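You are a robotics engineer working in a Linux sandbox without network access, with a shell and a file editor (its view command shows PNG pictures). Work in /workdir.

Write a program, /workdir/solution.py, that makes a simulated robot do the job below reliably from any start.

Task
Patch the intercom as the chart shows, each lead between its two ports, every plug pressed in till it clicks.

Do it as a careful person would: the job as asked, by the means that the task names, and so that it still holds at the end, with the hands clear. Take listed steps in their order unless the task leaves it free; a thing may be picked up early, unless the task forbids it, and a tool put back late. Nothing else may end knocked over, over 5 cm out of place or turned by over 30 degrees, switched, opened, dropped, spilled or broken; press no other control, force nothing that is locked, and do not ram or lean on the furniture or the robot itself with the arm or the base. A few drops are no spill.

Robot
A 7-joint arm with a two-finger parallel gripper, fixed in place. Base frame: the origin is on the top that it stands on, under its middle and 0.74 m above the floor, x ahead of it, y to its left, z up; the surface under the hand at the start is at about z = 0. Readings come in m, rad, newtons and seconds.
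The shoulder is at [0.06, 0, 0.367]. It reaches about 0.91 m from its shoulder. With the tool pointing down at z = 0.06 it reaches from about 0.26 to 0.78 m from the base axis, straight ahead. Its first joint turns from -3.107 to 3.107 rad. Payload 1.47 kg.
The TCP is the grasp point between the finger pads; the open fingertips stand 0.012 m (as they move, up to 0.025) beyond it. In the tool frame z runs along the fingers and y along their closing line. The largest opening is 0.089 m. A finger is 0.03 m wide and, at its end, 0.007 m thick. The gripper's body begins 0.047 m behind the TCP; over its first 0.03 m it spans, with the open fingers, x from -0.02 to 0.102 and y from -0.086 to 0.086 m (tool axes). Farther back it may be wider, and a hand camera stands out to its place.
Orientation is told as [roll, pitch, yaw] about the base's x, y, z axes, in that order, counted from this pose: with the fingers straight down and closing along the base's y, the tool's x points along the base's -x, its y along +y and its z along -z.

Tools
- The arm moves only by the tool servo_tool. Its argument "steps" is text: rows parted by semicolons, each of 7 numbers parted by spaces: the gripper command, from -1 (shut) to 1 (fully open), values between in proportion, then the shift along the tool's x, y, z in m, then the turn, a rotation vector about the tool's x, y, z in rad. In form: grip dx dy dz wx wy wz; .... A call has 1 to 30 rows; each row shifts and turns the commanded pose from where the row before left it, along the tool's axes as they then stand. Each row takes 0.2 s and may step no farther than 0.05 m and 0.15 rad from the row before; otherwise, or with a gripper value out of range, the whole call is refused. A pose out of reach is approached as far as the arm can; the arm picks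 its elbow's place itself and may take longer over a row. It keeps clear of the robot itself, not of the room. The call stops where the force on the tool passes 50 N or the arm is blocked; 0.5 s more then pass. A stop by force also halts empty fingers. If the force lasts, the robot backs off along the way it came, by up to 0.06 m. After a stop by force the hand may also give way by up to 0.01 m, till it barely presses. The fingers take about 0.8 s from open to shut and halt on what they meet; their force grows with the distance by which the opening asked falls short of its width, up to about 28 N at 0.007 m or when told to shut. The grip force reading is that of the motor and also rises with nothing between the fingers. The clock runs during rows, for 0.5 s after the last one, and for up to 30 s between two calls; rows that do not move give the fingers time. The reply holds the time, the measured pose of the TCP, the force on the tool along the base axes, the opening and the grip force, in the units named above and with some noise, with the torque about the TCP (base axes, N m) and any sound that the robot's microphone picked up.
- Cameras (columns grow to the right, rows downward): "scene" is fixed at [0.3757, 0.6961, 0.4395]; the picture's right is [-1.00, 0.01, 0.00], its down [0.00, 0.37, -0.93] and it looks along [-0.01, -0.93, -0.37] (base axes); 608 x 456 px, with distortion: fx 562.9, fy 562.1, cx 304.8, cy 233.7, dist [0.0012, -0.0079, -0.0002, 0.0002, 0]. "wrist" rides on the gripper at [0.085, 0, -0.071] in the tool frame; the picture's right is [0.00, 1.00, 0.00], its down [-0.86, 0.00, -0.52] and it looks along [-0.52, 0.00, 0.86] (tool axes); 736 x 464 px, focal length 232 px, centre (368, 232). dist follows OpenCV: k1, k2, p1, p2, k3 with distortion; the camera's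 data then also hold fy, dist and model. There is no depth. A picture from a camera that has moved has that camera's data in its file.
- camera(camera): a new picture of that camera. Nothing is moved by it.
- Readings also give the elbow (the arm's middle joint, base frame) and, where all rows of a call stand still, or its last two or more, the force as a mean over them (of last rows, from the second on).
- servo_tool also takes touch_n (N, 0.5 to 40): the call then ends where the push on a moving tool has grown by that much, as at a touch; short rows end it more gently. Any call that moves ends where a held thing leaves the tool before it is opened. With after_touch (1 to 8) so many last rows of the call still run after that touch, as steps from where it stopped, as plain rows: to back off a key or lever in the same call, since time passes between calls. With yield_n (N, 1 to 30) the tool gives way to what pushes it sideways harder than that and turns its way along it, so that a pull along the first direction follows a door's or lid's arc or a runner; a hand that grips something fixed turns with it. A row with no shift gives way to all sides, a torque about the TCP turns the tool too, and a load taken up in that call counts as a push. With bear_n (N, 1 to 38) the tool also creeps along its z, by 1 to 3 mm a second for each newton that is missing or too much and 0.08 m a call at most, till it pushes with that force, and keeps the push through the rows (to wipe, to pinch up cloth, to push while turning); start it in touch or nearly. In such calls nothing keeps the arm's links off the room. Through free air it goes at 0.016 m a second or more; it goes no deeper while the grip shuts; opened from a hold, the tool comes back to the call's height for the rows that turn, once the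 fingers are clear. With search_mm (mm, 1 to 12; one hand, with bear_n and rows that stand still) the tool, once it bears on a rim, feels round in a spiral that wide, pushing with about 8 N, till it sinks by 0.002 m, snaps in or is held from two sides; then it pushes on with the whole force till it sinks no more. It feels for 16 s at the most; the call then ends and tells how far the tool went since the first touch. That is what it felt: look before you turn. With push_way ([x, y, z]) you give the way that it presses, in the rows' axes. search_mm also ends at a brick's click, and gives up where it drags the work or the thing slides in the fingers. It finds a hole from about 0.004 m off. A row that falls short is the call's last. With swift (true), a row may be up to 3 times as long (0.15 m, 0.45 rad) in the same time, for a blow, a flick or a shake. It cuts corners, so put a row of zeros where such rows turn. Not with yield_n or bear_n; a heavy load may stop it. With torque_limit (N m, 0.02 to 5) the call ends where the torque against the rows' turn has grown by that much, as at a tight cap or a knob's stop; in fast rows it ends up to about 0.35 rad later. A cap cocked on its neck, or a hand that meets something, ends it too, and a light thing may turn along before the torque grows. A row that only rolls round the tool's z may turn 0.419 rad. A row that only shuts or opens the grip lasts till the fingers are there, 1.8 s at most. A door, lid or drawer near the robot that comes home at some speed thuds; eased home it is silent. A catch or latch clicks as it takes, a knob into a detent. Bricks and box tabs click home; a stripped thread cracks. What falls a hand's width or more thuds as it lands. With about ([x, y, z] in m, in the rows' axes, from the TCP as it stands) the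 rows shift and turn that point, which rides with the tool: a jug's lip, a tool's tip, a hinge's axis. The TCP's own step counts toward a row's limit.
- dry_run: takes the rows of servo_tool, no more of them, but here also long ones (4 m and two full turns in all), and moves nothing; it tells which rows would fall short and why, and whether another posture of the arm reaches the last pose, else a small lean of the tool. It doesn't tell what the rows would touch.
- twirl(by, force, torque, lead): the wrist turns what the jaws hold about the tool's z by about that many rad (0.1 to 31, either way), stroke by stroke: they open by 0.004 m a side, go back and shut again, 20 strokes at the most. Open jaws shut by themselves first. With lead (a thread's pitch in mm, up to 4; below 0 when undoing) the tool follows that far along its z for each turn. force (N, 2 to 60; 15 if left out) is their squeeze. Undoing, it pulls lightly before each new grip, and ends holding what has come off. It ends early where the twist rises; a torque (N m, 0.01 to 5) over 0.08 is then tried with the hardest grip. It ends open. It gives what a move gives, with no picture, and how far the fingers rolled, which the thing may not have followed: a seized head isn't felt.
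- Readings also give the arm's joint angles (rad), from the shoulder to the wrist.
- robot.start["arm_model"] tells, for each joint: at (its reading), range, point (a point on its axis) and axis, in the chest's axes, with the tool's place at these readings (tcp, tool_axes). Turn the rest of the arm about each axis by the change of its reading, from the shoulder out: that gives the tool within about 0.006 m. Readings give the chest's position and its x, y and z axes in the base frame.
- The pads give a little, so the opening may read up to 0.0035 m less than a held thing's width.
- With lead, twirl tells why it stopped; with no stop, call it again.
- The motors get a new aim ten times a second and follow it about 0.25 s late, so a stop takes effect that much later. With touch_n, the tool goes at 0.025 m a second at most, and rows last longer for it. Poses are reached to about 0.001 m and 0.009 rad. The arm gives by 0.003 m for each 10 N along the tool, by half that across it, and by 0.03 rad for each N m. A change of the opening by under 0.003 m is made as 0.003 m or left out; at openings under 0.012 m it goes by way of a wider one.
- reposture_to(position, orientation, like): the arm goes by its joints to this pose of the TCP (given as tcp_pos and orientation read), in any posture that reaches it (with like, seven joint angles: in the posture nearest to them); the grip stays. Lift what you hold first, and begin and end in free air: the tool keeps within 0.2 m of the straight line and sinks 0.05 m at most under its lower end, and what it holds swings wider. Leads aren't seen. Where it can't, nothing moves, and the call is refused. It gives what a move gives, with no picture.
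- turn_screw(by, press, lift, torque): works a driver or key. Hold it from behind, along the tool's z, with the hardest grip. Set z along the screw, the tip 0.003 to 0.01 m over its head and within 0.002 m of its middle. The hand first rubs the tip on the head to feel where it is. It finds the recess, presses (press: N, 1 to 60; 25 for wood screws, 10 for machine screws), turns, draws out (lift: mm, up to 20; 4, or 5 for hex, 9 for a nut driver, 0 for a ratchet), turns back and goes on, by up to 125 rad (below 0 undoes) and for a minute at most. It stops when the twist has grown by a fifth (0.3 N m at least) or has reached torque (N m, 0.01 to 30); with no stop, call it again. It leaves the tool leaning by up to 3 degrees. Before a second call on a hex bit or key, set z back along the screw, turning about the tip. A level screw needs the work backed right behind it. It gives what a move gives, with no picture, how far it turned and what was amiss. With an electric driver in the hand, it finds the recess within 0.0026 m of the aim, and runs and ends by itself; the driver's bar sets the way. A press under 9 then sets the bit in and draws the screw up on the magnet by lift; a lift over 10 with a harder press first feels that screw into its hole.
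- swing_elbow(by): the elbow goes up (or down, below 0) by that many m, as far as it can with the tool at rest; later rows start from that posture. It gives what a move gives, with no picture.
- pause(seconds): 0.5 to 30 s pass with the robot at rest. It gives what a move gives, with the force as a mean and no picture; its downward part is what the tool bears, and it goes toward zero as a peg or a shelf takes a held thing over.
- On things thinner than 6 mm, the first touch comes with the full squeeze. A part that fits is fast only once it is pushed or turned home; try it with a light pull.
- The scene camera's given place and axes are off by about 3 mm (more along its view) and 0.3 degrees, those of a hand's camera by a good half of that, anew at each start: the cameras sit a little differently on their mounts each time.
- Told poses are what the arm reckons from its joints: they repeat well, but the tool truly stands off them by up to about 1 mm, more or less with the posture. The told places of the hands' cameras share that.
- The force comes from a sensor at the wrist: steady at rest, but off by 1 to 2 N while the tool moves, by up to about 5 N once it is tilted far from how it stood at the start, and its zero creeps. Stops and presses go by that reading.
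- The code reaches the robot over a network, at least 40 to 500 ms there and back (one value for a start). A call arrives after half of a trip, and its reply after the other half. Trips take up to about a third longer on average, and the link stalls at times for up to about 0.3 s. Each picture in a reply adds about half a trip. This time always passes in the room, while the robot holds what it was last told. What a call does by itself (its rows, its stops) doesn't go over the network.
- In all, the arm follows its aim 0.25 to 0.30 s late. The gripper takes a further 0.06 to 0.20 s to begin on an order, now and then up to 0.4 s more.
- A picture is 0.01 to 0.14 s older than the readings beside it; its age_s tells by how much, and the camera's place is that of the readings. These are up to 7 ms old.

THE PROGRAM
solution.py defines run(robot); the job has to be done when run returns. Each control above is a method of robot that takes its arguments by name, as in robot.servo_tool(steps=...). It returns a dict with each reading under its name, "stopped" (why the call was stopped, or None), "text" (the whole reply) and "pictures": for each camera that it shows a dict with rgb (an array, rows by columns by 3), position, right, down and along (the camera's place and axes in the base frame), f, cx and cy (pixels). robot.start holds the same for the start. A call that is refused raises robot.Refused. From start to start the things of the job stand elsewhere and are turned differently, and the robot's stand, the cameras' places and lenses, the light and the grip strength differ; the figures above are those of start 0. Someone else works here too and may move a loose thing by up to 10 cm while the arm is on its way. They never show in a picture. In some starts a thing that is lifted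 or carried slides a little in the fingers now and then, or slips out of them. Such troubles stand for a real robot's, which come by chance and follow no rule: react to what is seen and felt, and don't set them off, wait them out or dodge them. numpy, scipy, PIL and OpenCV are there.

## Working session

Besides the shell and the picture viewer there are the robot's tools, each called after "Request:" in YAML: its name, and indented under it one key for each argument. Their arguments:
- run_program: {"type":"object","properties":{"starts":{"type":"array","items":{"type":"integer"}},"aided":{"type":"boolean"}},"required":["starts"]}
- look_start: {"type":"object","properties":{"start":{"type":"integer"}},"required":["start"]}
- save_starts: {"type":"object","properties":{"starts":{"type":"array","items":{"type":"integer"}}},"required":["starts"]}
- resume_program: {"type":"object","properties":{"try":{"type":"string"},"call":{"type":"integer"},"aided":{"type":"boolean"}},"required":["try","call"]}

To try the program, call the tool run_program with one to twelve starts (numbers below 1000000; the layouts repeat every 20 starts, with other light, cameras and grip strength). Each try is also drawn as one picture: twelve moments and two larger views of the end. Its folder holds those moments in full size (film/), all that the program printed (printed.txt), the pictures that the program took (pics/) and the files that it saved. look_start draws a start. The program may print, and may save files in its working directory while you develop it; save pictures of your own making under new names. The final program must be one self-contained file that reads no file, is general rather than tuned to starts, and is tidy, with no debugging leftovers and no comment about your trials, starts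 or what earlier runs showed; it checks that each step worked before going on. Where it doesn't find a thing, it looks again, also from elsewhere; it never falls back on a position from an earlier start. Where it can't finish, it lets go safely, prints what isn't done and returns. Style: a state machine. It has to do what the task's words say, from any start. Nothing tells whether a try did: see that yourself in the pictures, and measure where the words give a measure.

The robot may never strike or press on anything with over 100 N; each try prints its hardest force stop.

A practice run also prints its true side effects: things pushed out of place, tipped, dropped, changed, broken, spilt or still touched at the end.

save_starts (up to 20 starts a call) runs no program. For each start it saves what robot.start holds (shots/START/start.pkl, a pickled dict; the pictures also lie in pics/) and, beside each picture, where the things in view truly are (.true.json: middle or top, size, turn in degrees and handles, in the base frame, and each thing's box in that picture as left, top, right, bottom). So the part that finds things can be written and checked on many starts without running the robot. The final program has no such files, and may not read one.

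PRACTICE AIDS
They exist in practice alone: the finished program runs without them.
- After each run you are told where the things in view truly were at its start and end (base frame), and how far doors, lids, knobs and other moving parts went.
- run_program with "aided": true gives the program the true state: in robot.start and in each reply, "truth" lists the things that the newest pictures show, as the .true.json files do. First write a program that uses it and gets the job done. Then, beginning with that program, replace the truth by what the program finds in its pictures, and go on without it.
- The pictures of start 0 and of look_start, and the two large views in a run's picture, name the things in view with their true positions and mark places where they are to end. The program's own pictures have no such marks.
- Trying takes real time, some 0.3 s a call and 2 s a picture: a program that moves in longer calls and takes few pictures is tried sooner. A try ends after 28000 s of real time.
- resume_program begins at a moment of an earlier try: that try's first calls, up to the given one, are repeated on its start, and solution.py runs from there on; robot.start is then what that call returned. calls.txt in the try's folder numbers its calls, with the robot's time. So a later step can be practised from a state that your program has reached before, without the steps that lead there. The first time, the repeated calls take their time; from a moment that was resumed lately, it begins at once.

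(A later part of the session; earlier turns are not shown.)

```bash
cd /workdir; cat src/g_plans.py src/h_moves.py
```

```text
# -------------------------------------------------------------------------------------------- plans

GRIP_DEPTH = 0.017
DETOUR_COST = 2.0
SEATED_GAP = 0.0015
UPRIGHT_SLANTS = (0.04, -0.04, 0.1, -0.1, 0.16, -0.16, 0.22, -0.22, 0.28, -0.28, 0.34, -0.34, 0.4)
WALL_BITE = 0.010
FLATTEST_AT_WALL = 1.15


class Grasp:
    """A way to take hold: the tool's pose and the opening on the way there.

    On a plug, `grip` is the grip to expect. On its cable, the plug is `trailing` far off, along the way `toward`,
    and the fingertips may have to go `deeper`, till they touch a lid."""

    def __init__(self, position, axes, opening, grip=None):
        self.pose, self.opening, self.grip = (position, axes), opening, grip
        self.plug = self.spot = self.toward = None
        self.trailing = self.deeper = 0.0
        self.near = position - 0.035 * axes[:, 2], axes
        self.hover = self.near[0] + 0.03 * UP, axes


def feasible(site, grasps):
    """Whether the hand can come down to each grasp and rise from it again."""
    positions, tools = stacked(grasp.pose for grasp in grasps)
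    good = np.ones(len(grasps), bool)
    for opening in {grasp.opening for grasp in grasps}:
        for back, up in ((0, 0), (0.015, 0), (0.035, 0), (0.035, 0.03), (0.035, 0.08), (0, 0.04), (0, 0.09)):
            rows = np.flatnonzero(good & [grasp.opening == opening for grasp in grasps])
            if len(rows):
                good[rows] = site.clearance(positions[rows] - back * tools[rows, :, 2] + up * UP, tools[rows], hand_cloud(opening)) >= 0
    for back, up in ((0, 0), (0.035, 0.03), (0, 0.1)):
        rows = np.flatnonzero(good)
        if len(rows):
            good[rows] = site.reachable(positions[rows] - back * tools[rows, :, 2] + up * UP, tools[rows], 0.06)[0]
    return good


def practicable(site, options):
    """The cheapest of the (cost, grasp) options that are feasible."""
    options, found = sorted(options, key=lambda option: option[0]), []
    for first in range(0, len(options), 100):
        if len(found) < 25:
            chunk = options[first:first + 100]
            found += itertools.compress(chunk, feasible(site, [grasp for _, grasp in chunk]))
    return found


def in_the_way(grasp, own, others):
    """The cost of the points of leads that would be under a finger or caught between the two."""
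    count = 0
    for points, free, weight in ((own, 0.007, 1), (others, 0, 2)):
        x, y, z = ((points - grasp.pose[0]) @ grasp.pose[1]).T
        count += weight * np.sum((np.abs(x) < FINGER_HALF_WIDTH + 0.002) & (z < FINGER_REACH + 0.002) & (z > -0.04)
                                 & (np.abs(y) < grasp.opening / 2 + 0.008) & (np.abs(y) >= free))
    return min(0.1 * count, 1.5) + 0.004 * count


def split(found, colour, plug):
    """The points of a lead, without those of the plug, and the points of all other leads."""
    others = np.vstack([points for name, points in found.items() if name != colour])
    return found[colour][plug.block.distance(found[colour]) > 0.005], others[plug.block.distance(others) > 0.001]


def plug_grasps(site, key, plug, own, others):
    """Grasps from above on the rear of a plug's body, each with its cost; dear if the plug cannot go on to its port from it.

    The fingers square up a skew or a roll as they shut, or else when the plug is turned in them."""
    @functools.lru_cache
    def seats(pivot, wide, side):
        return bool(seatings(site, key, Grip((pivot, GRIP_DEPTH), 0, wide, side)))

    options = []
    for yaw, lean, tilt in grid(bearing(plug.nose) + np.arange(32) * np.pi / 16, (0, -0.3, 0.3, -0.55, 0.55), (0, -0.15, 0.15, -0.3, 0.3)):
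        axes = pointing_down(yaw, lean) @ turn([tilt, 0, 0])
        (ahead, skew, down), faces = plug.nose @ axes, np.abs(axes[:, 1] @ plug.axes[:, :2])
        if abs(skew) > 0.21:
            continue
        slant, side, wide = np.arctan2(ahead, down), 1 if ahead > 0 else -1, bool(faces[0] > faces[1])
        pivot = side * np.clip(0.006 + 0.03 * side * lean, -0.01, 0.01)
        grip = Grip((pivot, GRIP_DEPTH), slant, wide, side)
        cost = 1.5 * abs(skew) + 0.8 * faces.min() + abs(tilt) + 0.5 * abs(lean) + 3 * max(abs(slant) - 1.6, 0)
        cost += 0.05 * abs(site.chain.roll(plug.middle, axes)) + DETOUR_COST * (not seats(pivot, wide, side))
        for opening, shallower in grid((0.03, 0.023), (0, 0.002, 0.004, 0.006)):
            held = grip.moved(shallower * UP)
            grasp = Grasp(plug.middle - axes @ held.plug().middle, axes, opening, held)
            grasp.spot = plug.middle
            options.append((cost + 35 * (0.03 - opening) + 80 * shallower + in_the_way(grasp, own, others), grasp))
    return practicable(site, options)


def pinch(site, point, axes, opening, depth):
    """The grasp with the fingertips `depth` below a point of a cable, or down on what it lies on."""
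    under = [box.height for box in site.boxes if point[2] > box.height and box.distance(point * [1, 1, 0] + box.height * UP) < 0.012]
    corner = axes @ [-np.clip(10 * axes[2, 0], -1, 1) * (FINGER_HALF_WIDTH - 0.005), 0, FINGER_REACH]
    floor = (max(under) + 0.002 if under else 0) + 0.0003 + abs(axes[2, 1]) * (opening / 2 + 0.007)
    grasp = Grasp(np.array([*point[:2], max(point[2] - depth, floor) + 0.005 * abs(axes[2, 0])]) - corner, axes, opening)
    grasp.deeper = 0.0017 * (bool(under) and floor > point[2] - depth)
    return grasp


def cable_grasps(site, colour, plug, own, others):
    """Grasps on a plug's cable, by which it can be drawn elsewhere; each with its cost."""
    manners = np.vstack([grid((0, -0.3, 0.3, -0.55, 0.55), [0], [0]), grid((-0.55, 0, 0.55), (-0.6, 0.6), [0]), grid([0], [0], (-0.3, 0.3))])
    options = []
    for point, length, way in along_cable(plug, own):
        piece = own[np.linalg.norm(own - point, axis=1) < 0.011]
        if len(piece) < 6 or not 0.008 < length < 0.19 or any(block.distance(point) < 0.05 for block in site.seated_blocks(colour)):
            continue
        spread, ways = np.linalg.eigh(np.cov(piece.T))
        along = ways[:, 2] * np.copysign(1, ways[:, 2] @ way)
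        for yaw, (lean, skew, tilt) in itertools.product(bearing(along) + np.array([0, np.pi]), manners):
            axes = pointing_down(yaw + skew, lean) @ turn([tilt, 0, 0])
            if spread[2] < 2.5 * spread[1] or abs(along @ axes[:, 2]) > 0.75 or tilt and point[2] < 0.012:
                continue
            for opening, depth, extra in ((0.024, 0.01, 0), (0.015, 0.005, 0.3)):
                grasp = pinch(site, piece.mean(0), axes, opening, depth)
                grasp.spot, grasp.toward, grasp.trailing = point, along, length
                options.append((DETOUR_COST + 1.5 + extra + axes[2, 2] + 0.5 * abs(skew) + 9 * abs(length - 0.02)
                                + 0.05 * abs(site.chain.roll(*grasp.pose)) + in_the_way(grasp, own, others), grasp))
    return practicable(site, options)


def resting_places(site, views, now, trailing, port, tail, length, reach, earlier):
    """Poses at which what is held could be laid, so that the plug, `trailing` further on, is on open table; each with its cost.

    They head more or less away from `tail`, where the cable comes from: about `length` from it and at most `reach`.
    Places where the plug was laid earlier are dearer."""
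    radius, angle, aside = grid(np.arange(0.2, 0.62, 0.025), np.arange(-2.0, 2.0, 0.07), (0, -0.7, 0.7, -1.4, 1.4)).T
    spots = site.chain.foot + np.column_stack([radius * np.cos(angle), radius * np.sin(angle), np.full(len(angle), BODY_HALF[1])])
    away = (spots - tail) * [1, 1, 0]
    yaws, apart = np.arctan2(away[:, 1], away[:, 0]) + aside, np.linalg.norm(away, axis=1)
    ends = spots + 0.8 * trailing * np.column_stack([np.cos(yaws), np.sin(yaws), 0 * yaws])
    solid = site.boxes + STAND + site.chart_blocks() + [Block(site.between_boxes(), site.boxes[0].axes, [0.1, 0.135, 1])]
    room = np.min([block.distance(ends * [1, 1, 0] + min(block.middle[2], 0.1) * UP) for block in solid], 0)
    costs = 0.6 * np.linalg.norm(spots - now.middle, axis=1) + 0.4 * np.linalg.norm(ends - port, axis=1)
    costs += 0.3 * busy(views, site, ends, 0.045) + 1.5 * np.maximum(length - apart, 0) + 2 * np.maximum(0.1 - room, 0)
    costs += 1.5 * np.maximum(0.3 - np.linalg.norm(ends - site.chain.foot, axis=1), 0)
    costs += 0.06 * np.abs(aside) + 0.03 * np.abs(wrap(yaws - bearing(now.nose)))
    costs += sum(0.3 * np.maximum(1 - np.linalg.norm(ends - other, axis=1) / 0.15, 0) for other in earlier)
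    for index in np.flatnonzero((room > 0.04) & (apart < reach) & (np.linalg.norm(spots - port, axis=1) < 0.5)):
        axes = lying_axes(yaws[index])
        yield costs[index], Plug(spots[index] - BODY_MIDDLE * axes[:, 2], axes)


def laying_poses(site, held, trailing, places):
    """Poses of the tool with what it holds a little over the cheapest (cost, place) that it gets to, and as level as can be."""
    forward = np.sign(held.nose[0]) if abs(held.nose[0]) > 0.3 else 1
    lean = forward * np.clip(np.arccos(held.nose[2]) - np.pi / 2, -0.5, 0.3)
    height = 0.003 + 0.4 * trailing - (cloud_with(held)[0] @ pointing_down(0, lean)[2]).min()
    options = []
    for cost, place in sorted(places, key=lambda option: option[0])[:800]:
        axes = pointing_down(bearing(forward * place.nose), lean)
        options.append((cost, Grasp(*at_height((place.middle - axes @ held.middle, axes), height), LOOKING_OPENING)))
    return [at_height(grasp.pose, height + 0.008) for _, grasp in practicable(site, options)[:24:3]]


def seated_plug(site, key):
    box = site.boxes[key[0]]
    return Plug(box.ports[key[1]] + SEATED_GAP * UP, np.column_stack([box.axes[:, 1], box.axes[:, 0], -UP]))


def seating_pose(site, key, grip, yaw):
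    """The tool's pose at which the held plug is home in a port."""
    axes = pointing_down(yaw, grip.slant)
    return seated_plug(site, key).origin - axes @ grip.plug().origin, axes


def seatings(site, key, grip, slants=UPRIGHT_SLANTS):
    """The (slant, yaw) at which the hand can bring a plug home in a port, the most upright first."""
    yaws = site.boxes[key[0]].pose[2] + np.array([0, np.pi]) + (0 if grip.wide else np.pi / 2)
    options = list(itertools.product(slants, yaws))
    positions, tools = stacked(seating_pose(site, key, grip.at(slant), yaw) for slant, yaw in options)
    good = np.all([site.clearance(positions + up * UP, tools, hand_cloud(0.024)) >= 0 for up in (0, 0.03, 0.07)], 0)
    for up in (-0.006, 0.04, 0.12):
        good &= site.reachable(positions + up * UP, tools, 0.03)[0]
    return list(itertools.compress(options, good))


class Pivot:
    """A place on a box's wall against which the hand turns the plug in its fingers, from one slant to another.

    The hand leans over the box while the plug would otherwise meet the wall too squarely; `last` is the plug's angle
    to the wall in the end."""

    def __init__(self, spot, inward, first, goal, last):
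        self.spot, self.inward, self.side = spot, inward, np.sign(first - goal)
        first, goal = self.side * first, self.side * goal
        self.slants = goal, max(first - 0.4, goal + 0.1)
        self.leans = goal - last, max(goal - last, first - FLATTEST_AT_WALL)

    def pose(self, grip, press):
        """The tool's pose with the nose's lip `press` beyond the wall; a flat plug starts lower, as its lip may ride up."""
        lean = np.interp(self.side * grip.slant, self.slants, self.leans)
        lower = np.interp(self.side * grip.slant - lean, (0.75, FLATTEST_AT_WALL), (0, 0.006))
        axes = pointing_down(bearing(self.side * self.inward), self.side * lean)
        return self.spot + press * self.inward - lower * UP - axes @ grip.lip(self.side), axes

    def beyond(self, grip, position, axes):
        """How far the lip is beyond the wall with the tool at a pose."""
        return (position + axes @ grip.lip(self.side) - self.spot) @ self.inward

    def slant_felt(self, grip, position, axes):
        """The plug's slant, if its lip touches the wall with the tool at this pose."""
        slants = np.arcsin(-axes[2, 0]) + self.side * np.linspace(-0.4, 1.4, 91)
        return float(np.interp(0, [self.beyond(grip.at(slant), position, axes) for slant in slants], slants))


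def pivots(site, views, grip, goal, start, key, anchor, failed):
    """Places at which the plug can be turned to the goal slant, the handiest first."""
    roll, port, options = site.chain.roll, site.boxes[key[0]].ports[key[1]], []
    final = roll(*stacked(seating_pose(site, key, grip.at(goal), yaw) for _, yaw in seatings(site, key, grip, [goal])))
    side = np.sign(grip.slant - goal)
    for box in site.boxes:
        for axis, way, last in itertools.product((0, 1), (-1, 1), {0.04, max(side * goal, 0.04)}):
            outward, reach = way * box.axes[:, axis], box.half[1 - axis] - 0.013
            inner = axis == 0 and outward @ (site.between_boxes() - box.middle) > 0
            for along in np.linspace(-reach, reach, 2 * int(reach / 0.015) + 1):
                spot = box.middle + box.half[axis] * outward + along * box.axes[:, 1 - axis] + (box.half[2] - WALL_BITE) * UP
                place = Pivot(spot, -outward, grip.slant, goal, last)
                there = roll(*place.pose(grip.at(goal), 0))
                turning = abs(there - roll(*start)) + np.abs(final - there).min()
                if anchor is None or np.linalg.norm(spot - anchor) < CABLE_LENGTH - 0.06:
                    options.append((0.2 * inner + np.linalg.norm(spot - port) + np.linalg.norm(spot - start[0]) + 0.05 * turning
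                                    + 0.3 * sum(np.linalg.norm(spot - other) < 0.035 for other in failed) + 0.1 * last, place))
    edges = np.array([place.spot + (WALL_BITE + 0.001) * UP for _, place in options])
    order = np.argsort([cost for cost, _ in options] + 0.2 * busy(views, site, edges, 0.02))
    for chunk in np.array_split(order, 1 + len(order) // 15):
        places = [options[index][1] for index in chunk]
        good = np.ones(len(places), bool)
        for done, press, up in ((0, -0.01, 0), (0, -0.01, 0.05), (0, -0.01, 0.11), (0.25, 0.003, 0.002), (0.6, 0.003, 0.002),
                                (1, 0.004, 0), (1, -0.008, 0.05)):
            now = grip.at(grip.slant + done * (goal - grip.slant))
            positions, tools = stacked(place.pose(now, press) for place in places)
            good &= site.clearance(positions + up * UP, tools, cloud_with(now.plug()) if press < 0 else hand_cloud(0.016)) >= 0
            good &= site.reachable(positions + up * UP, tools, 0.06)[0]
        yield from itertools.compress(places, good)


# ---------------------------------------------------------------------------------- moving and looking

SNAG_FORCE = 5


class Pilot:
    """Takes the hand about the site and takes pictures there."""

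    def __init__(self, robot):
        self.arm = Arm(robot)
        self.site = Site(self.arm.chain)
        self.mount, self.white = np.zeros(6), None
        self.views = collections.deque(maxlen=8)

    def picture(self):
        view = self.arm.picture()
        view.remount(self.mount)
        if self.white is not None:
            view.sort_colours(self.white)
            if self.arm.grip > -1:
                self.views.append(view)
        return view

    def straighten(self, cloud):
        """Brings the elbow back on top, where it has wandered and the hand has room to sway."""
        arm, site = self.arm, self.site
        good, angles = site.reachable(*stacked([arm.aim]), 0.01)
        if good[0] and 0.35 < np.abs(angles[0] - arm.angles).max() < 4 and site.swing_is_clear([arm.angles, angles[0]], cloud, None):
            arm.reposture(arm.aim, angles[0])

    def climb(self, height):
        """Straight up to a height; where a cable holds the hand, it gives way toward the pull and tries again."""
        arm = self.arm
        for _ in range(4):
            if height - arm.aim[0][2] < 0.003 or arm.follow([at_height(arm.aim, height)], touch_n=SNAG_FORCE):
                return True
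            aside = arm.aim[0] + 0.025 * unit(arm.force * [1, 1, 0]), arm.aim[1]
            if not arm.felt_something():
                break
            if self.site.clearance(*stacked([aside]), hand_cloud(LOOKING_OPENING))[0] > 0:
                arm.follow([aside], touch_n=SNAG_FORCE)
        return False

    def travel(self, goal):
        """Takes the empty hand up out of the cables and by the joints to a pose; true if it got there."""
        arm = self.arm
        levels = self.site.levels(arm.aim, hand_cloud(LOOKING_OPENING), LOOPS)
        if len(levels) and levels[0] > arm.aim[0][2]:
            self.climb(levels[0] + 0.01)
        plan = self.site.swing(arm.angles, goal, LOOPS) or self.site.swing(arm.angles, goal, CABLES)
        if plan is None or not arm.swing(*plan):
            return False
        return np.linalg.norm(arm.aim[0] - goal[0]) < 0.004 or arm.follow([goal], step=0.02)

    def carry(self, way, goal, cloud):
        """Takes what is held slowly along a way and down to a pose; true if it got there."""
        arm = self.arm
        for first in range(0, len(way), 14):
            if not arm.follow(way[first:first + 14], touch_n=SNAG_FORCE):
                return False
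            self.straighten(cloud)
        return arm.follow([goal], touch_n=SNAG_FORCE)

    def retreat(self, way):
        """Goes back to the beginning of a way from where the hand has stopped on it."""
        arm = self.arm
        here = np.argmin([np.linalg.norm(position - arm.position) + 0.1 * np.linalg.norm(turn_between(axes, arm.axes)) for position, axes in way])
        arm.follow(way[:max(here, 1)][::-1], touch_n=2 * SNAG_FORCE)

    def look(self, target, distance, half_size, **wishes):
        """A picture of a target from the best place that the hand gets to, or None."""
        for goal in itertools.islice(self.site.viewpoints(target, distance, half_size, self.arm.aim, **wishes), 12):
            if self.travel(goal):
                return self.picture()
        return None

    def look_round(self, target, count, earlier=(), half_size=0.035, distance=0.22):
        """Pictures of a target from different sides."""
        views = []
        for _ in range(count):
            view = self.look(target, distance, half_size, earlier=[view.position for view in [*earlier, *views]])
            views += [view] * (view is not None)
        return views

    def overview(self, bearings):
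        """Pictures of the table from high up all round the robot."""
        arm = self.arm
        for angle in np.radians(sorted(bearings, reverse=bool(arm.position[1] > 0))):
            if self.travel((arm.chain.foot + 0.40 * heading(angle) + 0.36 * UP, pointing_down(angle, -0.35))):
                yield self.picture()
```

```bash
cd /workdir; sed -n 1,290p src/i_job.py
```

```text
# ------------------------------------------------------------------------------------------- the job

HOVER = 0.03
SUNK = 0.0055
UNPLUGGING_FORCE = 16


class State(enum.Enum):
    FIND_BOXES = enum.auto()
    MEASURE_BOXES = enum.auto()
    READ_CHART = enum.auto()
    CHOOSE = enum.auto()
    FIND_PLUG = enum.auto()
    FIND_CABLE = enum.auto()
    UNPLUG = enum.auto()
    GRASP = enum.auto()
    MOVE_LEAD = enum.auto()
    STAND_UP = enum.auto()
    BRING = enum.auto()
    FEEL_LID = enum.auto()
    SWEEP = enum.auto()
    PRESS = enum.auto()
    SHOVE = enum.auto()
    RELEASE = enum.auto()
    PUT_DOWN = enum.auto()
    INSPECT = enum.auto()
    DONE = enum.auto()


class Job(Pilot):
    """The state machine: each state is the method of its name, and returns the next state."""

    PATIENCE = 20

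    def __init__(self, robot):
        super().__init__(robot)
        self.visits = collections.Counter()
        self.survey = []
        self.wiring = {}
        self.one_way = set()
        self.last_seen = {}
        self.attempts = collections.Counter()
        self.tried = collections.defaultdict(list)
        self.laid = collections.defaultdict(list)
        self.snags = collections.Counter()
        self.unplugged = collections.Counter()
        self.pops_looked_into = 0
        self.colour = self.port = self.taken = self.grip = self.load = None
        self.plugs, self.plug_views, self.grasps = [], [], []
        self.seating_axes = self.sweep_way = self.lid_view = None
        self.touched = []
        self.rounds = collections.Counter()
        self.mishaps = collections.Counter()

    def work(self):
        state = State.FIND_BOXES
        while state is not State.DONE:
            self.visits[state] += 1
            self.rounds[state] += 1
            state = getattr(self, state.name.lower())()

    def open_ports(self):
        return {key: colour for key, colour in self.wiring.items() if key not in self.site.seated}

    def port_point(self, key=None):
        box, index = key or self.port
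        return self.site.boxes[box].ports[index]

    def other_end(self):
        """The port in which the present lead's other plug is home, if it is."""
        return next((key for key, colour in self.site.seated.items() if colour == self.colour), None)

    def anchor(self):
        return None if self.other_end() is None else self.port_point(self.other_end())

    def holding(self):
        return self.arm.opening > 0.0115

    # ---- getting to know the site

    def find_boxes(self):
        rings = ((-66, -22, 22, 66), (-88, -44, 0, 44, 88), (-55, -11, 33, 77))
        if self.visits[State.FIND_BOXES] > len(rings):
            return State.DONE
        self.survey += self.overview(rings[self.visits[State.FIND_BOXES] - 1])
        boxes = find_boxes(self.survey) if self.survey else None
        if boxes is None:
            return State.FIND_BOXES
        lid = boxes[0].point(grid([0.012, 0.02], np.linspace(-0.12, 0.12, 20), [0.015]))
        self.white = np.median(np.vstack([view.sample(view.rgb, lid[None])[0][view.pick(view.clear, lid) > 0] for view in self.survey]), 0)
        for view in self.survey:
            view.sort_colours(self.white)
        chart = find_chart(self.survey, boxes[1])
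        if chart is None:
            return State.FIND_BOXES
        self.site.boxes, self.site.chart = boxes, chart
        self.arm.jaws(LOOKING_OPENING)
        return State.MEASURE_BOXES

    def measure_boxes(self):
        site, side = self.site, np.sign(self.arm.position[1]) or 1
        middle, facing = site.between_boxes() + 0.04 * UP, site.boxes[0].pose[2]
        views = [self.look(middle, 0.23, 0.09, yaw=facing + side * angle, toward=UP) for angle in (1.57, 0, -1.57, -2.9)]
        views = [view for view in views if view is not None]
        result = survey_boxes(views, site.boxes) if len(views) > 1 else None
        self.survey += views
        if result is None:
            return State.FIND_BOXES
        site.boxes, self.mount = result
        for view in self.survey:
            view.remount(self.mount)
        return State.READ_CHART

    def read_chart(self):
        site, visit = self.site, self.visits[State.READ_CHART]
        if visit > 1:
            left = (0.03, 0.15, -0.09, 0.03)[visit % 4]
            target = placed(site.chart[None], [on_chart(left, 0.11)])[0, 0]
            view = self.look(target, 0.3, 0.1, yaw=site.chart[2] + (2.6, -2.6, 1.57, -1.57)[visit % 4],
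                             toward=unit(UP - 0.7 * heading(site.chart[2])))
            self.survey += [view] * (view is not None)
        chart = find_chart(self.survey, site.boxes[1])
        wiring = None if chart is None else read_chart(self.survey, chart, site.boxes)
        if wiring is None:
            return State.READ_CHART if visit < 9 else State.DONE
        site.chart = chart
        self.wiring = {(box, port): colour for colour, ports in wiring.items() for box, port in enumerate(ports)}
        self.one_way = {key for key in self.wiring if not seatings(site, key, Grip((0.006, GRIP_DEPTH), 0, False, 1))}
        for colour in wiring:
            self.last_seen[colour] = plug_spots(self.survey, colour, site)[:1]
        self.views.extend(self.survey[:4])
        self.survey = []
        return State.CHOOSE

    # ---- getting hold of a plug

    def choose(self):
        """Takes the port to fill next.

        A begun lead is finished first. Those on the robot's side of the boxes, where its hand has least room, come
        before the others, and on each side the nearest. A lead begins at an awkward port if it has one, else at the nearer one."""
        site = self.site
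        left = {key: colour for key, colour in self.open_ports().items() if self.attempts[colour] < self.PATIENCE}
        if not left or self.arm.pops > self.pops_looked_into:
            return State.INSPECT
        middle, row = site.between_boxes(), site.boxes[0].axes[:, 1]
        aside = {colour: next(((spot - middle) @ row for spot in self.last_seen[colour]), 0.6) for colour in left.values()}

        def lead_cost(colour):
            far_side = aside[colour] * ((site.chain.foot - middle) @ row) < 0
            return abs(aside[colour]) + far_side + 4 * (self.attempts[colour] // 10) - 3 * (colour in site.seated.values())

        def port_cost(key):
            way = (self.last_seen[self.colour] or [middle])[0] - self.port_point(key)
            return abs(way @ row) + 0.3 * np.linalg.norm(way) - (key in self.one_way)

        self.colour = min(aside, key=lead_cost)
        self.port = min((key for key in left if left[key] == self.colour), key=port_cost)
        self.attempts[self.colour] += 1
        for record in (self.rounds, self.mishaps, self.touched):
            record.clear()
        stuck = self.attempts[self.colour] % 7 == 0 and self.other_end() is not None and self.unplugged[self.colour] < 2
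        return State.UNPLUG if stuck else State.FIND_PLUG

    def likely_spots(self):
        """Places where the lead's loose plugs may be, from ever wider looks."""
        site, colour, anchor = self.site, self.colour, self.anchor()
        middle, row = site.between_boxes(), site.boxes[0].axes[:, 1]
        for spot in self.last_seen[colour]:
            view = self.look(spot, 0.3, 0.08)
            yield from sorted(plug_spots([view], colour, site)[:3] if view else [], key=lambda seen: np.linalg.norm(seen - spot))
        for target in (middle + 0.2 * row, middle, middle - 0.2 * row) if anchor is not None else ():
            view = self.look(target, 0.33, 0.12)
            yield from plug_spots([view], colour, site)[:2] if view else []
        for view in self.overview((-80, -40, 0, 40, 80)):
            yield from plug_spots([view], colour, site)[:2]

    def locate_plugs(self):
        """The lead's loose plugs at the first likely spot that has any, and the views taken there."""
        site, colour, anchor = self.site, self.colour, self.anchor()
        visited = []
        for spot in self.likely_spots():
            if all(np.linalg.norm(spot - earlier) > 0.04 for earlier in visited) and (anchor is None or np.linalg.norm(spot - anchor) < 0.45):
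                visited.append(spot)
                views = [self.views[-1]]
                for count in (2, 1, 1):
                    views += self.look_round(spot, count, views)
                    for first in range(max(len(views) - 1, 1)):
                        plugs = find_plugs(views[first:], colour, site, spot)
                        if plugs:
                            self.last_seen[colour] = [plugs[0].middle]
                            return plugs, views[first:]
                    if not any(np.linalg.norm(other - spot) < 0.08 for other in plug_spots(views[-3:], colour, site)):
                        break
        self.last_seen[colour] = visited[:1]
        return [], []

    def find_plug(self):
        """Finds a loose plug of the lead, and decides whether it can be taken as it lies."""
        site, colour = self.site, self.colour
        plugs, self.plug_views = self.locate_plugs()
        if not plugs:
            return State.CHOOSE
        found = clutter(self.plug_views, site, plugs, plugs[0].middle, 0.1, 0.1)
        self.plugs = [plug for plug in plugs if np.linalg.norm(plug.tip - self.port_point() + 0.007 * UP) < 0.009] or plugs
        self.grasps = [option for plug in self.plugs
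                       for option in self.rated(plug, plug_grasps(site, self.port, plug, *split(found, colour, plug)))]
        return State.GRASP if any(cost < DETOUR_COST + 0.5 for cost, _ in self.grasps) else State.FIND_CABLE

    def find_cable(self):
        """Traces the cable of a plug that is hard to get at, for places to draw it out by."""
        site, colour = self.site, self.colour
        middle = (self.plugs[0].middle - 0.07 * self.plugs[0].nose) * [1, 1, 0] + 0.045 * UP
        views = self.plug_views[-3:] + self.look_round(middle, 4, half_size=0.1, distance=0.25)
        found = clutter(views, site, self.plugs, middle, 0.15, 0.19)
        for plug in self.plugs:
            self.grasps += self.rated(plug, cable_grasps(site, colour, plug, *split(found, colour, plug)))
        return State.GRASP if self.grasps else State.CHOOSE

    def unplug(self):
        """Pulls out the first plug of a lead whose second one cannot be got at, to draw the lead clear and begin anew."""
        site, key, nothing = self.site, self.other_end(), np.zeros((0, 3))
        self.unplugged[self.colour] += 1
        self.last_seen[self.colour], plug = [self.port_point(key)], seated_plug(site, key)
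        del site.seated[key]
        self.grasps = list(self.rated(plug, plug_grasps(site, key, plug, nothing, nothing)))
        return State.GRASP if self.grasps else State.FIND_PLUG

    def rated(self, plug, options):
        """Grasps for a plug, the dearer for each one at the same spot that has come to nothing."""
        for cost, grasp in options:
            grasp.plug = plug
            yield cost + 1.3 * sum(np.linalg.norm(grasp.spot - earlier) < 0.012 for earlier in self.tried[self.colour]), grasp

    def still_there(self, plug):
        view = self.picture()
        across = np.linalg.svd(unit(plug.middle - view.position)[None])[2][1:]
        shift = shift_seen([view], self.colour, plug, self.site, across)
        return shift is not None and np.linalg.norm(shift) < 0.004

    def grasp(self):
        """Shuts the fingers by the first of the planned grasps that the hand gets to, and tells by their opening what they hold."""
        arm, options = self.arm, sorted(self.grasps, key=lambda option: option[0])[:12]
        grasp = next((grasp for cost, grasp in options if cost < options[0][0] + 1 and self.travel(grasp.hover)), None)
        self.tried[self.colour].append((grasp or options[0][1]).spot)
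        if grasp is None or grasp.grip is not None and not self.still_there(grasp.plug):
            return State.CHOOSE
        arm.set_jaws(grasp.opening)
        arm.follow([grasp.near, (grasp.pose[0] - grasp.deeper * UP, grasp.pose[1])], step=0.004, touch_n=5)
        short, self.taken = (grasp.pose[0] - arm.position) @ arm.axes, grasp
        if np.linalg.norm(short) < 0.007:
            calm = arm.jaws(0)
            if grasp.grip is not None and calm and self.holding() and arm.opening < 0.0225:
                self.grip = grasp.grip.moved(short)
                self.load = self.grip.plug()
                lifted = self.lift(UNPLUGGING_FORCE if grasp.plug.nose[2] < -0.9 else SNAG_FORCE)
                if not lifted or self.rounds[State.UNPLUG] or self.grip.pivot[1] > FINGER_REACH:
                    return State.MOVE_LEAD
                return State.STAND_UP
            if grasp.grip is None and 0.001 < arm.opening < 0.0225:
                side = np.copysign(1, grasp.toward @ arm.axes[:, 0])
                self.load = Grip((0, GRIP_DEPTH - 0.003), side * np.pi / 2, True, side).plug()
                self.lift(SNAG_FORCE)
                return State.MOVE_LEAD
            arm.jaws(grasp.opening)
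        arm.follow([(arm.aim[0] - 0.004 * arm.axes[:, 2], arm.aim[1])])
        arm.follow([grasp.near, grasp.hover], touch_n=SNAG_FORCE)
        arm.jaws(LOOKING_OPENING)
        return State.CHOOSE

    def lift(self, tug):
        """Raises what has just been grasped a little, with a force of up to `tug`; true if it came."""
        self.arm.shift(0.003 * UP)
        return self.arm.shift(0.015 * UP, step=0.005, touch_n=tug)

    def move_lead(self):
        """Takes a plug that cannot be stood up as it is held, or its cable, to open table."""
        self.lay(self.load, self.taken.trailing, whole_lead=self.rounds[State.UNPLUG] > 0)
        return State.FIND_PLUG if self.rounds[State.MOVE_LEAD] + self.rounds[State.UNPLUG] < 2 else State.CHOOSE

    # ---- with something in the fingers

    def way_to(self, goals, cloud, trailing=0.0):
        """The number of the first goal to which what is held can be carried, and the way; higher after a snag."""
        arm, anchor = self.arm, self.anchor()
        tether = None if anchor is None else (anchor + 0.04 * UP, CABLE_LENGTH + 0.01 - 1.1 * trailing)
        extra_height = 0.7 * trailing + 0.04 * (self.snags[self.colour] % 3)
        for above in (CABLES,) if anchor is None else (CABLES, None):
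            for index, goal in enumerate(goals):
                way = self.site.carriage(arm.aim, goal, cloud, arm.angles[6], tether, extra_height, above)
```

```bash
cd /workdir; sed -n 290,560p src/i_job.py; cat dev/dbg.py dev/t_cb.py
```

```text
                way = self.site.carriage(arm.aim, goal, cloud, arm.angles[6], tether, extra_height, above)
                if way is not None:
                    return index, way
        return None, None

    def carry_to(self, goals):
        """Takes the held plug to one of the goals, going back and trying anew where its lead catches; that goal's number or None."""
        cloud = cloud_with(self.grip.plug())
        for _ in range(2):
            index, way = self.way_to(goals, cloud)
            if way is None or self.carry(way, goals[index], cloud):
                return index
            if not self.holding():
                break
            self.snags[self.colour] += 1
            self.retreat(way)
        return None

    def lay(self, held, trailing=0.0, whole_lead=False):
        """Lays down what the fingers hold, given as a plug in the tool frame, and lets go of it.

        A pinched cable's plug is `trailing` far off. A whole lead is lifted clear and taken well away from the boxes."""
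        arm, site, anchor, cloud = self.arm, self.site, self.anchor(), cloud_with(held)
        now, slack = held.carried(arm.position, arm.axes), CABLE_LENGTH - 0.035 - trailing
        if anchor is not None:
            cable = anchor, slack, slack + 0.01
        else:
            cable = (site.between_boxes(), 0.36, 1) if whole_lead else (now.middle - 0.12 * now.nose, 0.16, 1)
        places = resting_places(site, self.views, now, trailing, self.port_point(), *cable, self.laid[self.colour])
        goals = laying_poses(site, held, trailing, places)
        index, way = self.way_to(goals, cloud, 0.25 if whole_lead else trailing)
        if way is not None and not self.carry(way, goals[index], cloud):
            self.snags[self.colour] += 1
        if arm.opening > 0.001:
            drops = np.arange(0.002, 0.4, 0.002)
            free = site.clearance(*stacked((arm.aim[0] - drop * UP, arm.aim[1]) for drop in drops), cloud) > -0.001
            arm.shift(-0.002 * np.argmin(free) * UP, step=0.004, touch_n=3)
        now = held.carried(arm.position, arm.axes)
        self.last_seen[self.colour] = [now.middle + 0.8 * trailing * now.nose]
        self.laid[self.colour] += self.last_seen[self.colour]
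        self.let_go()

    def let_go(self):
        arm = self.arm
        arm.jaws(max(arm.opening + 0.008, 0.022))
        self.climb(arm.aim[0][2] + 0.06)
        arm.jaws(LOOKING_OPENING)

    def stand_up(self):
        """Turns the plug upright in the fingers by pushing its nose against a wall of a box."""
        arm, site, grip = self.arm, self.site, self.grip
        by_faces = arm.opening < 0.017
        grip.wide = arm.opening > 0.015 if by_faces else grip.wide
        slants = [slant for slant, _ in seatings(site, self.port, grip)]
        if not slants or self.rounds[State.STAND_UP] > 4 or not self.holding():
            return State.PUT_DOWN
        if min(abs(grip.slant - slant) for slant in slants) < 0.08 and abs(grip.slant) < abs(slants[0]) + 0.15:
            return State.BRING if by_faces else State.PUT_DOWN
        goal = min(slants, key=lambda slant: abs(slant) + 0.1 * abs(slant - grip.slant))
        places = list(itertools.islice(pivots(site, self.views, grip, goal, arm.aim, self.port, self.anchor(), self.touched), 5))
        index = self.carry_to([(position + 0.03 * UP, axes) for position, axes in (place.pose(grip, -0.01) for place in places)])
        if index is None or not self.holding():
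            return State.PUT_DOWN
        self.grip = fit_held(self.picture(), self.colour, [grip.slid(along) for along in np.arange(-0.008, 0.0081, 0.0005)]) or grip
        place, idle = places[index], arm.rest()
        self.touched.append(place.spot)
        if self.touch_wall(place, idle):
            self.turn_on_wall(place, goal, idle)
        away, axes = arm.position - 0.008 * place.inward, arm.aim[1]
        arm.follow([(away, axes), (away, axes), (away + 0.02 * UP, axes)], step=0.01)
        return State.STAND_UP

    def touch_wall(self, place, idle):
        """Brings the nose lightly to the wall and corrects the grip by where that is felt; true if it is about as expected."""
        arm, grip = self.arm, self.grip
        if not arm.follow([place.pose(grip, -0.009)], step=0.005, touch_n=4):
            return False
        arm.follow([place.pose(grip, 0.012)], step=0.002, touch_n=2.5)
        for _ in range(4):
            if (idle - arm.rest()) @ place.inward > 1.5:
                early = -place.beyond(grip, arm.position, arm.axes)
                if abs(early) > 0.004 * self.rounds[State.STAND_UP]:
                    break
                sideways = abs((arm.axes @ grip.plug().nose) @ place.inward)
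                self.grip = grip.moved(np.interp(sideways, (0.6, 0.9), (0.6, 1)) * early * place.inward @ arm.axes)
                self.grip = self.grip.at(place.slant_felt(self.grip, arm.position, arm.axes))
                return True
            arm.shift(0.0015 * place.inward)
        return False

    def turn_on_wall(self, place, goal, idle):
        """Loads the nose against the wall, then leads the hand round it; the arm's give is carried along."""
        arm, first = self.arm, place.side * (self.grip.slant - goal)
        for _ in range(20):
            left, push = place.side * (self.grip.slant - goal), (idle - arm.force) @ place.inward
            if left < 0.025 or push > 30:
                break
            give = (arm.aim[0] - arm.position) @ place.inward
            if push < 8 and left > first - 0.06:
                arm.follow([place.pose(self.grip, give + min(0.004, 0.025 * left))], step=0.003)
            else:
                arm.follow([place.pose(self.grip.at(goal + place.side * max(left - 0.25, 0.25 * left - 0.01)), give)], step=0.003)
            self.grip = self.grip.at(place.slant_felt(self.grip, arm.position, arm.axes))
            if left - 0.01 < place.side * (self.grip.slant - goal) < 0.06:
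                break

    def tip_at(self, point, axes=None):
        """The tool's pose at which the held plug's tip is at a point."""
        axes = self.seating_axes if axes is None else axes
        return point - axes @ self.grip.plug().tip, axes

    def bring(self):
        """Carries the upright plug to just over its port."""
        arm, grip = self.arm, self.grip
        options = []
        for slant, yaw in seatings(self.site, self.port, grip, grip.slant + np.array([0, 0.04, -0.04, 0.08, -0.08])):
            pose = self.tip_at(self.port_point() + HOVER * UP, pointing_down(yaw, slant))
            options.append((8 * abs(slant - grip.slant) + 0.1 * abs(arm.chain.roll(*pose) - arm.angles[6]), pose))
        goals = [pose for _, pose in sorted(options, key=lambda option: option[0])[:4]]
        index = self.carry_to(goals) if self.rounds[State.BRING] <= 3 else None
        if index is None:
            return State.PUT_DOWN
        self.seating_axes = goals[index][1]
        return State.FEEL_LID

    def room_along(self, way, reach):
        """Whether the hand has room with the plug's tip on the lid, that far along a way from the port."""
        return self.site.clearance(*stacked([self.tip_at(self.port_point() + reach * way)]), hand_cloud(0.016))[0] > -0.002

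    def feel_lid(self):
        """Sets the plug on the lid beside the port, where no cable shows, and so learns how it sits in the fingers."""
        arm, site, port = self.arm, self.site, self.port_point()
        hover = self.tip_at(port + HOVER * UP)
        arm.follow([at_height(arm.aim, hover[0][2]), hover], step=0.01)
        if not self.holding() or self.rounds[State.FEEL_LID] > 12 or self.rounds[State.PRESS] > 4 or self.mishaps["missed"] > 2:
            return State.PUT_DOWN
        view = self.lid_view = self.picture()
        held = self.grip.plug().carried(arm.position, arm.axes).block
        view.blank(view.coloured, Block(held.middle, held.axes, held.half + 0.004))
        if self.mishaps["crowded"]:
            view.coloured -= np.minimum(view.coloured, view.colour[self.colour])
        ways = np.array([heading(site.boxes[self.port[0]].pose[2] + angle) for angle in np.arange(8) * np.pi / 4])
        costs = [0.3 * sum(np.linalg.norm(port - 0.016 * way - spot) < 0.014 for spot in self.touched[-3:])
                 + 9 * (not self.room_along(way, -0.016)) + 0.2 * (not self.room_along(way, 0.02)) for way in ways]
        self.sweep_way = ways[np.argmin(busy([view], site, port - 0.016 * ways, 0.018) + costs)]
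        start = port - 0.016 * self.sweep_way
        self.touched.append(start)
        if arm.follow([self.tip_at(start + HOVER * UP), self.tip_at(start + 0.012 * UP)], step=0.005, touch_n=4):
            arm.follow([self.tip_at(start - 0.014 * UP)], step=0.002, touch_n=3)
        slide = (arm.position + arm.axes @ self.grip.plug().tip - port)[2]
        self.grip = self.grip.slid(slide)
        if slide > 0.003:
            return State.FEEL_LID
        if self.mishaps["missed"]:
            seen = fit_held(view, self.colour, [self.grip.at(self.grip.slant + change) for change in np.arange(-0.6, 0.61, 0.02)])
            if seen is not None and abs(seen.slant - self.grip.slant) > 0.14:
                self.grip = seen
                return State.STAND_UP
        return State.SWEEP

    def sweep(self):
        """Slides the plug over the lid to its port; where a cable lies near, it first pushes that well away."""
        arm, port, way = self.arm, self.port_point(), self.sweep_way
        crowded = busy([self.lid_view], self.site, port[None], 0.014)[0] > 0
        reach = next((reach for reach in (0.028, 0.02, 0.012) if self.room_along(way, reach)), 0)
        arm.follow([self.tip_at(port - 0.016 * way + 0.0002 * UP)] * 2)
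        if crowded or self.mishaps["jammed"]:
            arm.follow([self.tip_at(port + reach * way + 0.0002 * UP)], step=0.004, touch_n=4)
            self.mishaps["crowded"] += crowded
            if crowded and self.mishaps["crowded"] < 3:
                return State.FEEL_LID
        return State.PRESS if arm.follow([self.tip_at(port + 0.0002 * UP)], step=0.004, touch_n=4) else State.FEEL_LID

    def press(self):
        """Sinks the nose into the port and pushes till it clicks, giving way to side forces and to the moment of a tilt."""
        arm, mouth, throat = self.arm, self.tip_at(self.port_point()), self.port_point() - 0.003 * UP
        idle, idle_torque, clicks = arm.rest(), arm.torque, arm.clicks
        arm.follow([at_height(mouth, mouth[0][2] - 0.016)], step=0.002, touch_n=7)
        if mouth[0][2] - arm.position[2] < SUNK:
            arm.bear_down(12, search_mm=4)
        if arm.clicks == clicks and (mouth[0][2] - arm.position[2] < SUNK or not self.holding()):
            self.mishaps["missed"] += 1
            return State.FEEL_LID
        for step in range(24):
            (position, axes), force = arm.aim, arm.force - idle
            if arm.clicks > clicks or mouth[0][2] - arm.position[2] > 0.0155 or force[2] > 34:
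                break
            moment = (arm.torque - idle_torque - np.cross(throat - arm.position, force)) @ axes
            swing = turn(axes @ np.clip(moment * [0.05, 0.5, 0.05], -0.04, 0.04))
            swung = throat + swing @ (position - throat), swing @ axes
            if self.site.clearance(*stacked([swung]), hand_cloud(0.016))[0] > -0.005 and np.linalg.norm(turn_between(mouth[1], swung[1])) < 0.33:
                position, axes = swung
            down = 0.0018 if np.linalg.norm(force[:2]) < 4.5 and (force[2] < 23 or step > 12) else 0.0003
            arm.follow([(position + np.clip(0.0006 * force, -0.002, 0.002) * [1, 1, 0] - down * UP, axes)] * 4)
        if arm.clicks > clicks:
            return State.RELEASE
        self.mishaps["jammed"] += 1
        return State.SHOVE if self.mishaps["jammed"] % 2 == 0 else State.FEEL_LID

    def shove(self):
        """Lets go of a plug that stands in its port but slips in the fingers, and pushes it home by its shoulders."""
        arm, port, axes = self.arm, self.port_point(), self.seating_axes
        clicks, tips = arm.clicks, axes @ [self.grip.pivot[0], 0, FINGER_REACH]
        arm.follow([(arm.position, arm.aim[1])] * 2)
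        arm.jaws(0.024)
        arm.follow([(port + 0.04 * UP - tips, axes)], step=0.005)
        arm.jaws(0.009)
        arm.follow([(port + 0.012 * UP - tips, axes)], step=0.001, touch_n=34)
        if arm.clicks > clicks:
            return State.RELEASE
        arm.follow([(port + 0.04 * UP - tips, axes)], step=0.005)
        arm.jaws(0.026)
        self.grip = self.grip.moved((GRIP_DEPTH - self.grip.pivot[1]) * UP)
        arm.follow([self.tip_at(port - 0.008 * UP)], step=0.004, touch_n=5)
        arm.jaws(0)
        return State.FEEL_LID

    def release(self):
        """Lets go of the plug that has clicked, and reckons where the lead's other end has been dragged."""
        arm, colour, port = self.arm, self.colour, self.port_point()
        self.site.seated[self.port] = colour
        for record in (self.attempts, self.tried, self.laid, self.snags):
            record.pop(colour, None)
        self.last_seen[colour] = [(port + (spot - port) * min(1, 0.26 / np.linalg.norm(spot - port))) * [1, 1, 0]
                                  for spot in self.last_seen[colour]]
        arm.follow([(arm.position, arm.aim[1])] * 2)
        self.let_go()
        return State.CHOOSE

    def put_down(self):
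        if self.holding():
            self.lay(self.grip.plug())
        else:
            self.last_seen[self.colour] = [self.arm.position * [1, 1, 0]]
            self.let_go()
        return State.CHOOSE

    # ---- checking the work

    def inspect(self):
        """Looks whether all the plugs that have clicked are still home."""
        site = self.site
        self.pops_looked_into = self.arm.pops
        views = self.look_round(site.between_boxes() + 0.06 * UP, 4, half_size=0.07)
        for key, colour in list(site.seated.items()):
            rise = shift_seen(views, colour, seated_plug(site, key), site, UP[None]) if views else [0]
            if rise is None or rise[0] > 0.0035:
                del site.seated[key]
                self.last_seen[colour] = [self.port_point(key)]
        if self.visits[State.INSPECT] < 12 and any(self.attempts[colour] < self.PATIENCE for colour in self.open_ports().values()):
            return State.CHOOSE
        self.climb(0.28)
        return State.DONE


def run(robot):
    job = Job(robot)
    job.work()
    for (box, port), colour in job.open_ports().items():
        print(f"Not done: the {colour} lead is not in port {port + 1} (from the left) of the {job.site.boxes[box].name} box.")
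    if not job.wiring:
        print("Not done: the boxes or the chart could not be made out, so nothing was patched.")


# ---- dev hooks
import pickle,time,traceback
np.set_printoptions(precision=3,suppress=True,linewidth=200)
LOG=open('log.txt','w',buffering=1)
G={'n':0,'truth':[],'calls':0,'state':''}
def log(*a): print(*a,file=LOG)
def tplugs(col):
    out=[]
    for t in G['truth'] or []:
        if t['name']==col+' plug':
            y=np.radians(t['yaw']-90); ti=np.radians(t['tilt'])
            for s in (1,-1):
                n=s*np.sin(ti)*heading(y)-np.cos(ti)*UP
                out.append((np.array(t['centre'])+0.0105*n,n))
    return out
class Spy:
    def __init__(s,r): G['aided']='truth' in r.start and PEEK; s.r=r; s.start=r.start; s.Refused=r.Refused
    def __getattr__(s,name):
        def f(**k):
            G['calls']+=1
            try: r=getattr(s.r,name)(**k)
            except s.r.Refused as e: G['calls']-=1; log('      REFUSED',name,str(e)[:200]); raise
            if name=='camera': G['pic']=r; G['truth']=r.get('truth')
            elif name!='dry_run':
                o={a:b for a,b in k.items() if a in('touch_n','bear_n','search_mm')}
                log(f"      #{G['calls']} {name[:6]} t{r['time']:.0f} n{k.get('steps','').count(';')+1}",o or '',np.array(r['tcp_pos']),'F',np.round(r['wrist_force'],1),'w',r['gripper_width'],'J',round(r['joint angles'][2],1),round(r['joint angles'][4],1),round(r['joint angles'][6],1),(r['stopped'] or '')[:110],r.get('heard') or '')
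                if r.get('heard'): G.setdefault('heard',[]).append(str(r['heard'])[:5])
            return r
        return f
_pic=Pilot.picture
def pic(self):
    v=_pic(self); r=G['pic']; d=dict(r['pictures']['wrist']); d['read']={k:x for k,x in self.arm.reply.items() if k not in('pictures','truth')}
    d.update(truth=r.get('truth'),mount=self.mount,white=self.white,boxes=[b.pose for b in self.site.boxes],chart=self.site.chart,seated=dict(self.site.seated),colour=self.colour)
    name=f"{G['n']:03d}_{G['state']}_{self.colour}"; pickle.dump(d,open(name+'.pkl','wb')); G['n']+=1; log('      pic',name); return v
Pilot.picture=pic
_fp=find_plugs
def find_plugs(views,colour,site,near):
    P=_fp(views,colour,site,near); T=tplugs(colour)
    if not P: log('   no plug near',near,'truth',[(o.round(3),n.round(2)) for o,n in T[::2]])
    for p in P:
        e=''
        if T: o,n=min(T,key=lambda t:np.linalg.norm(t[0]-p.origin)+.02*np.linalg.norm(t[1]-p.nose)); e=f"err {((p.origin-o)*1000).round(1)} {np.degrees(np.arccos(np.clip(n@p.nose,-1,1))):.0f}deg"
        log('   plug',p.middle,'nose',p.nose.round(2),'x.up',round(p.axes[2,0],2),e)
    return P
_fp_held=fit_held
def fit_held(view,colour,grips):
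    g=_fp_held(view,colour,grips); T=tplugs(colour); e=''; grip=grips[len(grips)//2]
    if T:
        pl=grip.plug().carried(view.tcp,view.tool)
        o,n=min(T,key=lambda t:np.linalg.norm(t[0]-pl.origin)+.05*np.linalg.norm(t[1]-pl.nose)); o=(o-view.tcp)@view.tool; n=n@view.tool
        e=f"true pv {((o-.019*n+.003*grip.side*np.array([n[2],0,-n[0]]))*1000).round(1)} sl {np.arctan2(n[0],n[2]):.2f} tiperr {((grip.plug().tip-o-.014*n)*1000).round(1)}"
    log('   held',(grip.pivot*1000).round(1),round(grip.slant,2),'seen',None if g is None else f'{(g.pivot*1000).round(1)} {g.slant:.2f}',e); return g
_ss=shift_seen
def shift_seen(*a):
    r=_ss(*a); log('   shift',None if r is None else (r*1000).round(1)); return r
_pg=plug_grasps
def plug_grasps(*a):
    r=_pg(*a); b=sorted(r,key=lambda o:o[0])[:2]; log('   grasps',len(r),[(round(float(c),2),round(float(g.grip.slant),2),(g.grip.pivot*1000).round(0).tolist(),float(g.opening),g.grip.wide) for c,g in b]); return r
_sg=cable_grasps
def cable_grasps(*a):
    r=_sg(*a); b=sorted(r,key=lambda o:o[0])[:2]; log('   cable',len(r),[(round(float(c),2),round(g.trailing,3)) for c,g in b]); return r
_rt=Site.carriage
def rt(self,start,goal,*a,**k):
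    r=_rt(self,start,goal,*a,**k)
    if r is None: log('      no route',start[0],goal[0],round(float(yaw_of(goal[1])),2))
    return r
Site.carriage=rt
_sw=Site.swing
def sw(self,start,goal,above):
    r=_sw(self,start,goal,above)
    if r is None: log('      no route (swing)',start,goal[0],round(float(yaw_of(goal[1])),2))
    return r
Site.swing=sw
_tw=Job.turn_on_wall
def tw(self,place,goal,idle):
    log('   wall',place.spot,'grip',(self.grip.pivot*1000).round(1),round(self.grip.slant,2),'goal',goal); _tw(self,place,goal,idle); log('   turned',round(self.grip.slant,2))
    if G.get('aided'): v=self.picture(); fit_held(v,self.colour,[self.grip])
Job.turn_on_wall=tw
SHORT=dict(FIND_BOXES='B',MEASURE_BOXES='M',READ_CHART='C',CHOOSE='',FIND_PLUG='f',FIND_CABLE='c',GRASP='g',MOVE_LEAD='m',STAND_UP='s',BRING='b',PRESS='p',SWEEP='w',SHOVE='V',RELEASE='R',PUT_DOWN='d',INSPECT='I',FEEL_LID='l',DEEPEN='D',UNPLUG='U')
def work(self):
    state=State.FIND_BOXES; trace=''; t0=time.time()
    if RESUME is not None:
        d=pickle.loads(bytes.fromhex(RESUME)); state=State[d.pop('state')]; s=d.pop('site'); self.arm.grip=d.pop('jaw')
        self.site.boxes=[Box(p,n) for p,n in zip(s[0],('room','exchange'))]; self.site.chart,self.site.seated=s[1:]
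        g=d.pop('grip'); self.grip=g and Grip(*g); self.__dict__.update(d)
    try:
      while state is not State.DONE:
        self.visits[state]+=1; self.rounds[state]+=1; G['state']=state.name.lower()
        log(f"== {state.name} {self.colour} {self.port} call {G['calls']} t {self.arm.reply['time']:.0f} real {time.time()-t0:.0f}")
        d={k:getattr(self,k) for k in('mount','white','wiring','one_way','unplugged','last_seen','attempts','colour','port','seating_axes')}
        d.update(state=state.name,jaw=self.arm.grip,site=([b.pose for b in self.site.boxes],self.site.chart,dict(self.site.seated)),grip=self.grip and (self.grip.pivot,self.grip.slant,self.grip.wide,self.grip.side))
        pickle.dump(d,open(f"state_{G['calls']:04d}.st",'wb'))
        if state in(State.FIND_PLUG,State.UNPLUG): trace+=' '+self.colour[0].upper()+str(self.port[0])+':'
        trace+=SHORT.get(state.name,'?')
        if time.time()-t0>LIMIT or len(self.site.seated)>=STOP_AT and state is State.CHOOSE and STOP_AT<10: break
        state=getattr(self,state.name.lower())()
    except Exception: print(traceback.format_exc()[-900:])
    print(trace.replace('fgssblwpR','+'),'| seated',len(self.site.seated),f"t {self.arm.reply['time']:.0f} real {time.time()-t0:.0f}",collections.Counter(G.get('heard',[])))
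Job.work=work
_run=run
def run(robot): Job(Spy(robot)).work()
from common import *
# t_cb.py run n... : cable reconstruction, pinch and lay plans
run=sys.argv[1]; V=pics(run,*map(int,sys.argv[2:])); col=V[0].raw['colour']; site=full_site(run,V[0])
sp=plug_spots(V[:3],col,site); P=find_plugs(V[:3],col,site,sp[0]); m=(P[0].middle-.07*P[0].nose)*[1,1,0]+.045*UP
t=time.time(); F=clutter(V,site,P,m,.15,.19); print('clutter',round(time.time()-t,1),{k:len(x) for k,x in F.items()})
t=time.time(); C=sorted(cable_grasps(site,col,P[0],*split(F,col,P[0])),key=lambda o:o[0]); print('cable',round(time.time()-t,1),[(round(float(c),2),round(g.trailing,3),g.opening) for c,g in C[:6]])
class A: pass
ims=[]
if C:
    g=C[0][1]; j=Job.__new__(Job); j.site=site; j.colour=col; j.arm=A(); j.arm.aim=(g.pose[0]+.018*UP,g.pose[1]); j.arm.angles=site.reachable(*stacked([j.arm.aim]))[1][0]; j.snags=collections.Counter()
    side=np.copysign(1,g.toward@g.pose[1][:,0]); held=Grip((0,.014),side*np.pi/2,True,side).plug(); now=held.carried(*j.arm.aim); anc=j.anchor(); slack=CABLE_LENGTH-.035-g.trailing
    t=time.time(); goals=laying_poses(site,held,g.trailing,resting_places(site,V,now,g.trailing,anc,anc,slack,slack+.01,[])); print('goals',round(time.time()-t,1),len(goals),g.spot,[(p.round(2).tolist(),round(float(yaw_of(a)),1)) for p,a in goals[:3]])
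    t=time.time(); i,way=j.way_to(goals,cloud_with(held),g.trailing); print('way',round(time.time()-t,1),i,way and np.array([p for p,_ in way])[::3].round(2).tolist())
for v in V[:int(os.environ.get('NV',1))]:
    im,pr=crop(v,m,120,2)
    for p in P: draw_plug(im,pr,p)
    ims.append(im)
for ax in (0,1):
    im=np.zeros((480,480,3),np.uint8); pj=lambda x:(x-m)[:,[1,0] if ax==0 else [1,2]]*[-1100,-1100]+[240,240+120*ax]
    for b in site.boxes: hull(im,pj(b.corners()),(90,90,90))
    for k,x in F.items(): dots(im,pj(x),PAINT[k])
    for p in P: hull(im,pj(p.block.corners()),(255,255,255))
    if C:
        for part in hand_parts(g.opening)[:6]: hull(im,pj(g.pose[0]+part@g.pose[1].T),(255,0,255))
        if way: dots(im,pj(np.array([p for p,_ in way]+[goals[i][0]])),(255,255,255))
    ims.append(im)
sheet(ims,3,os.environ.get('OUT','/workdir/dev/v.png'))
```

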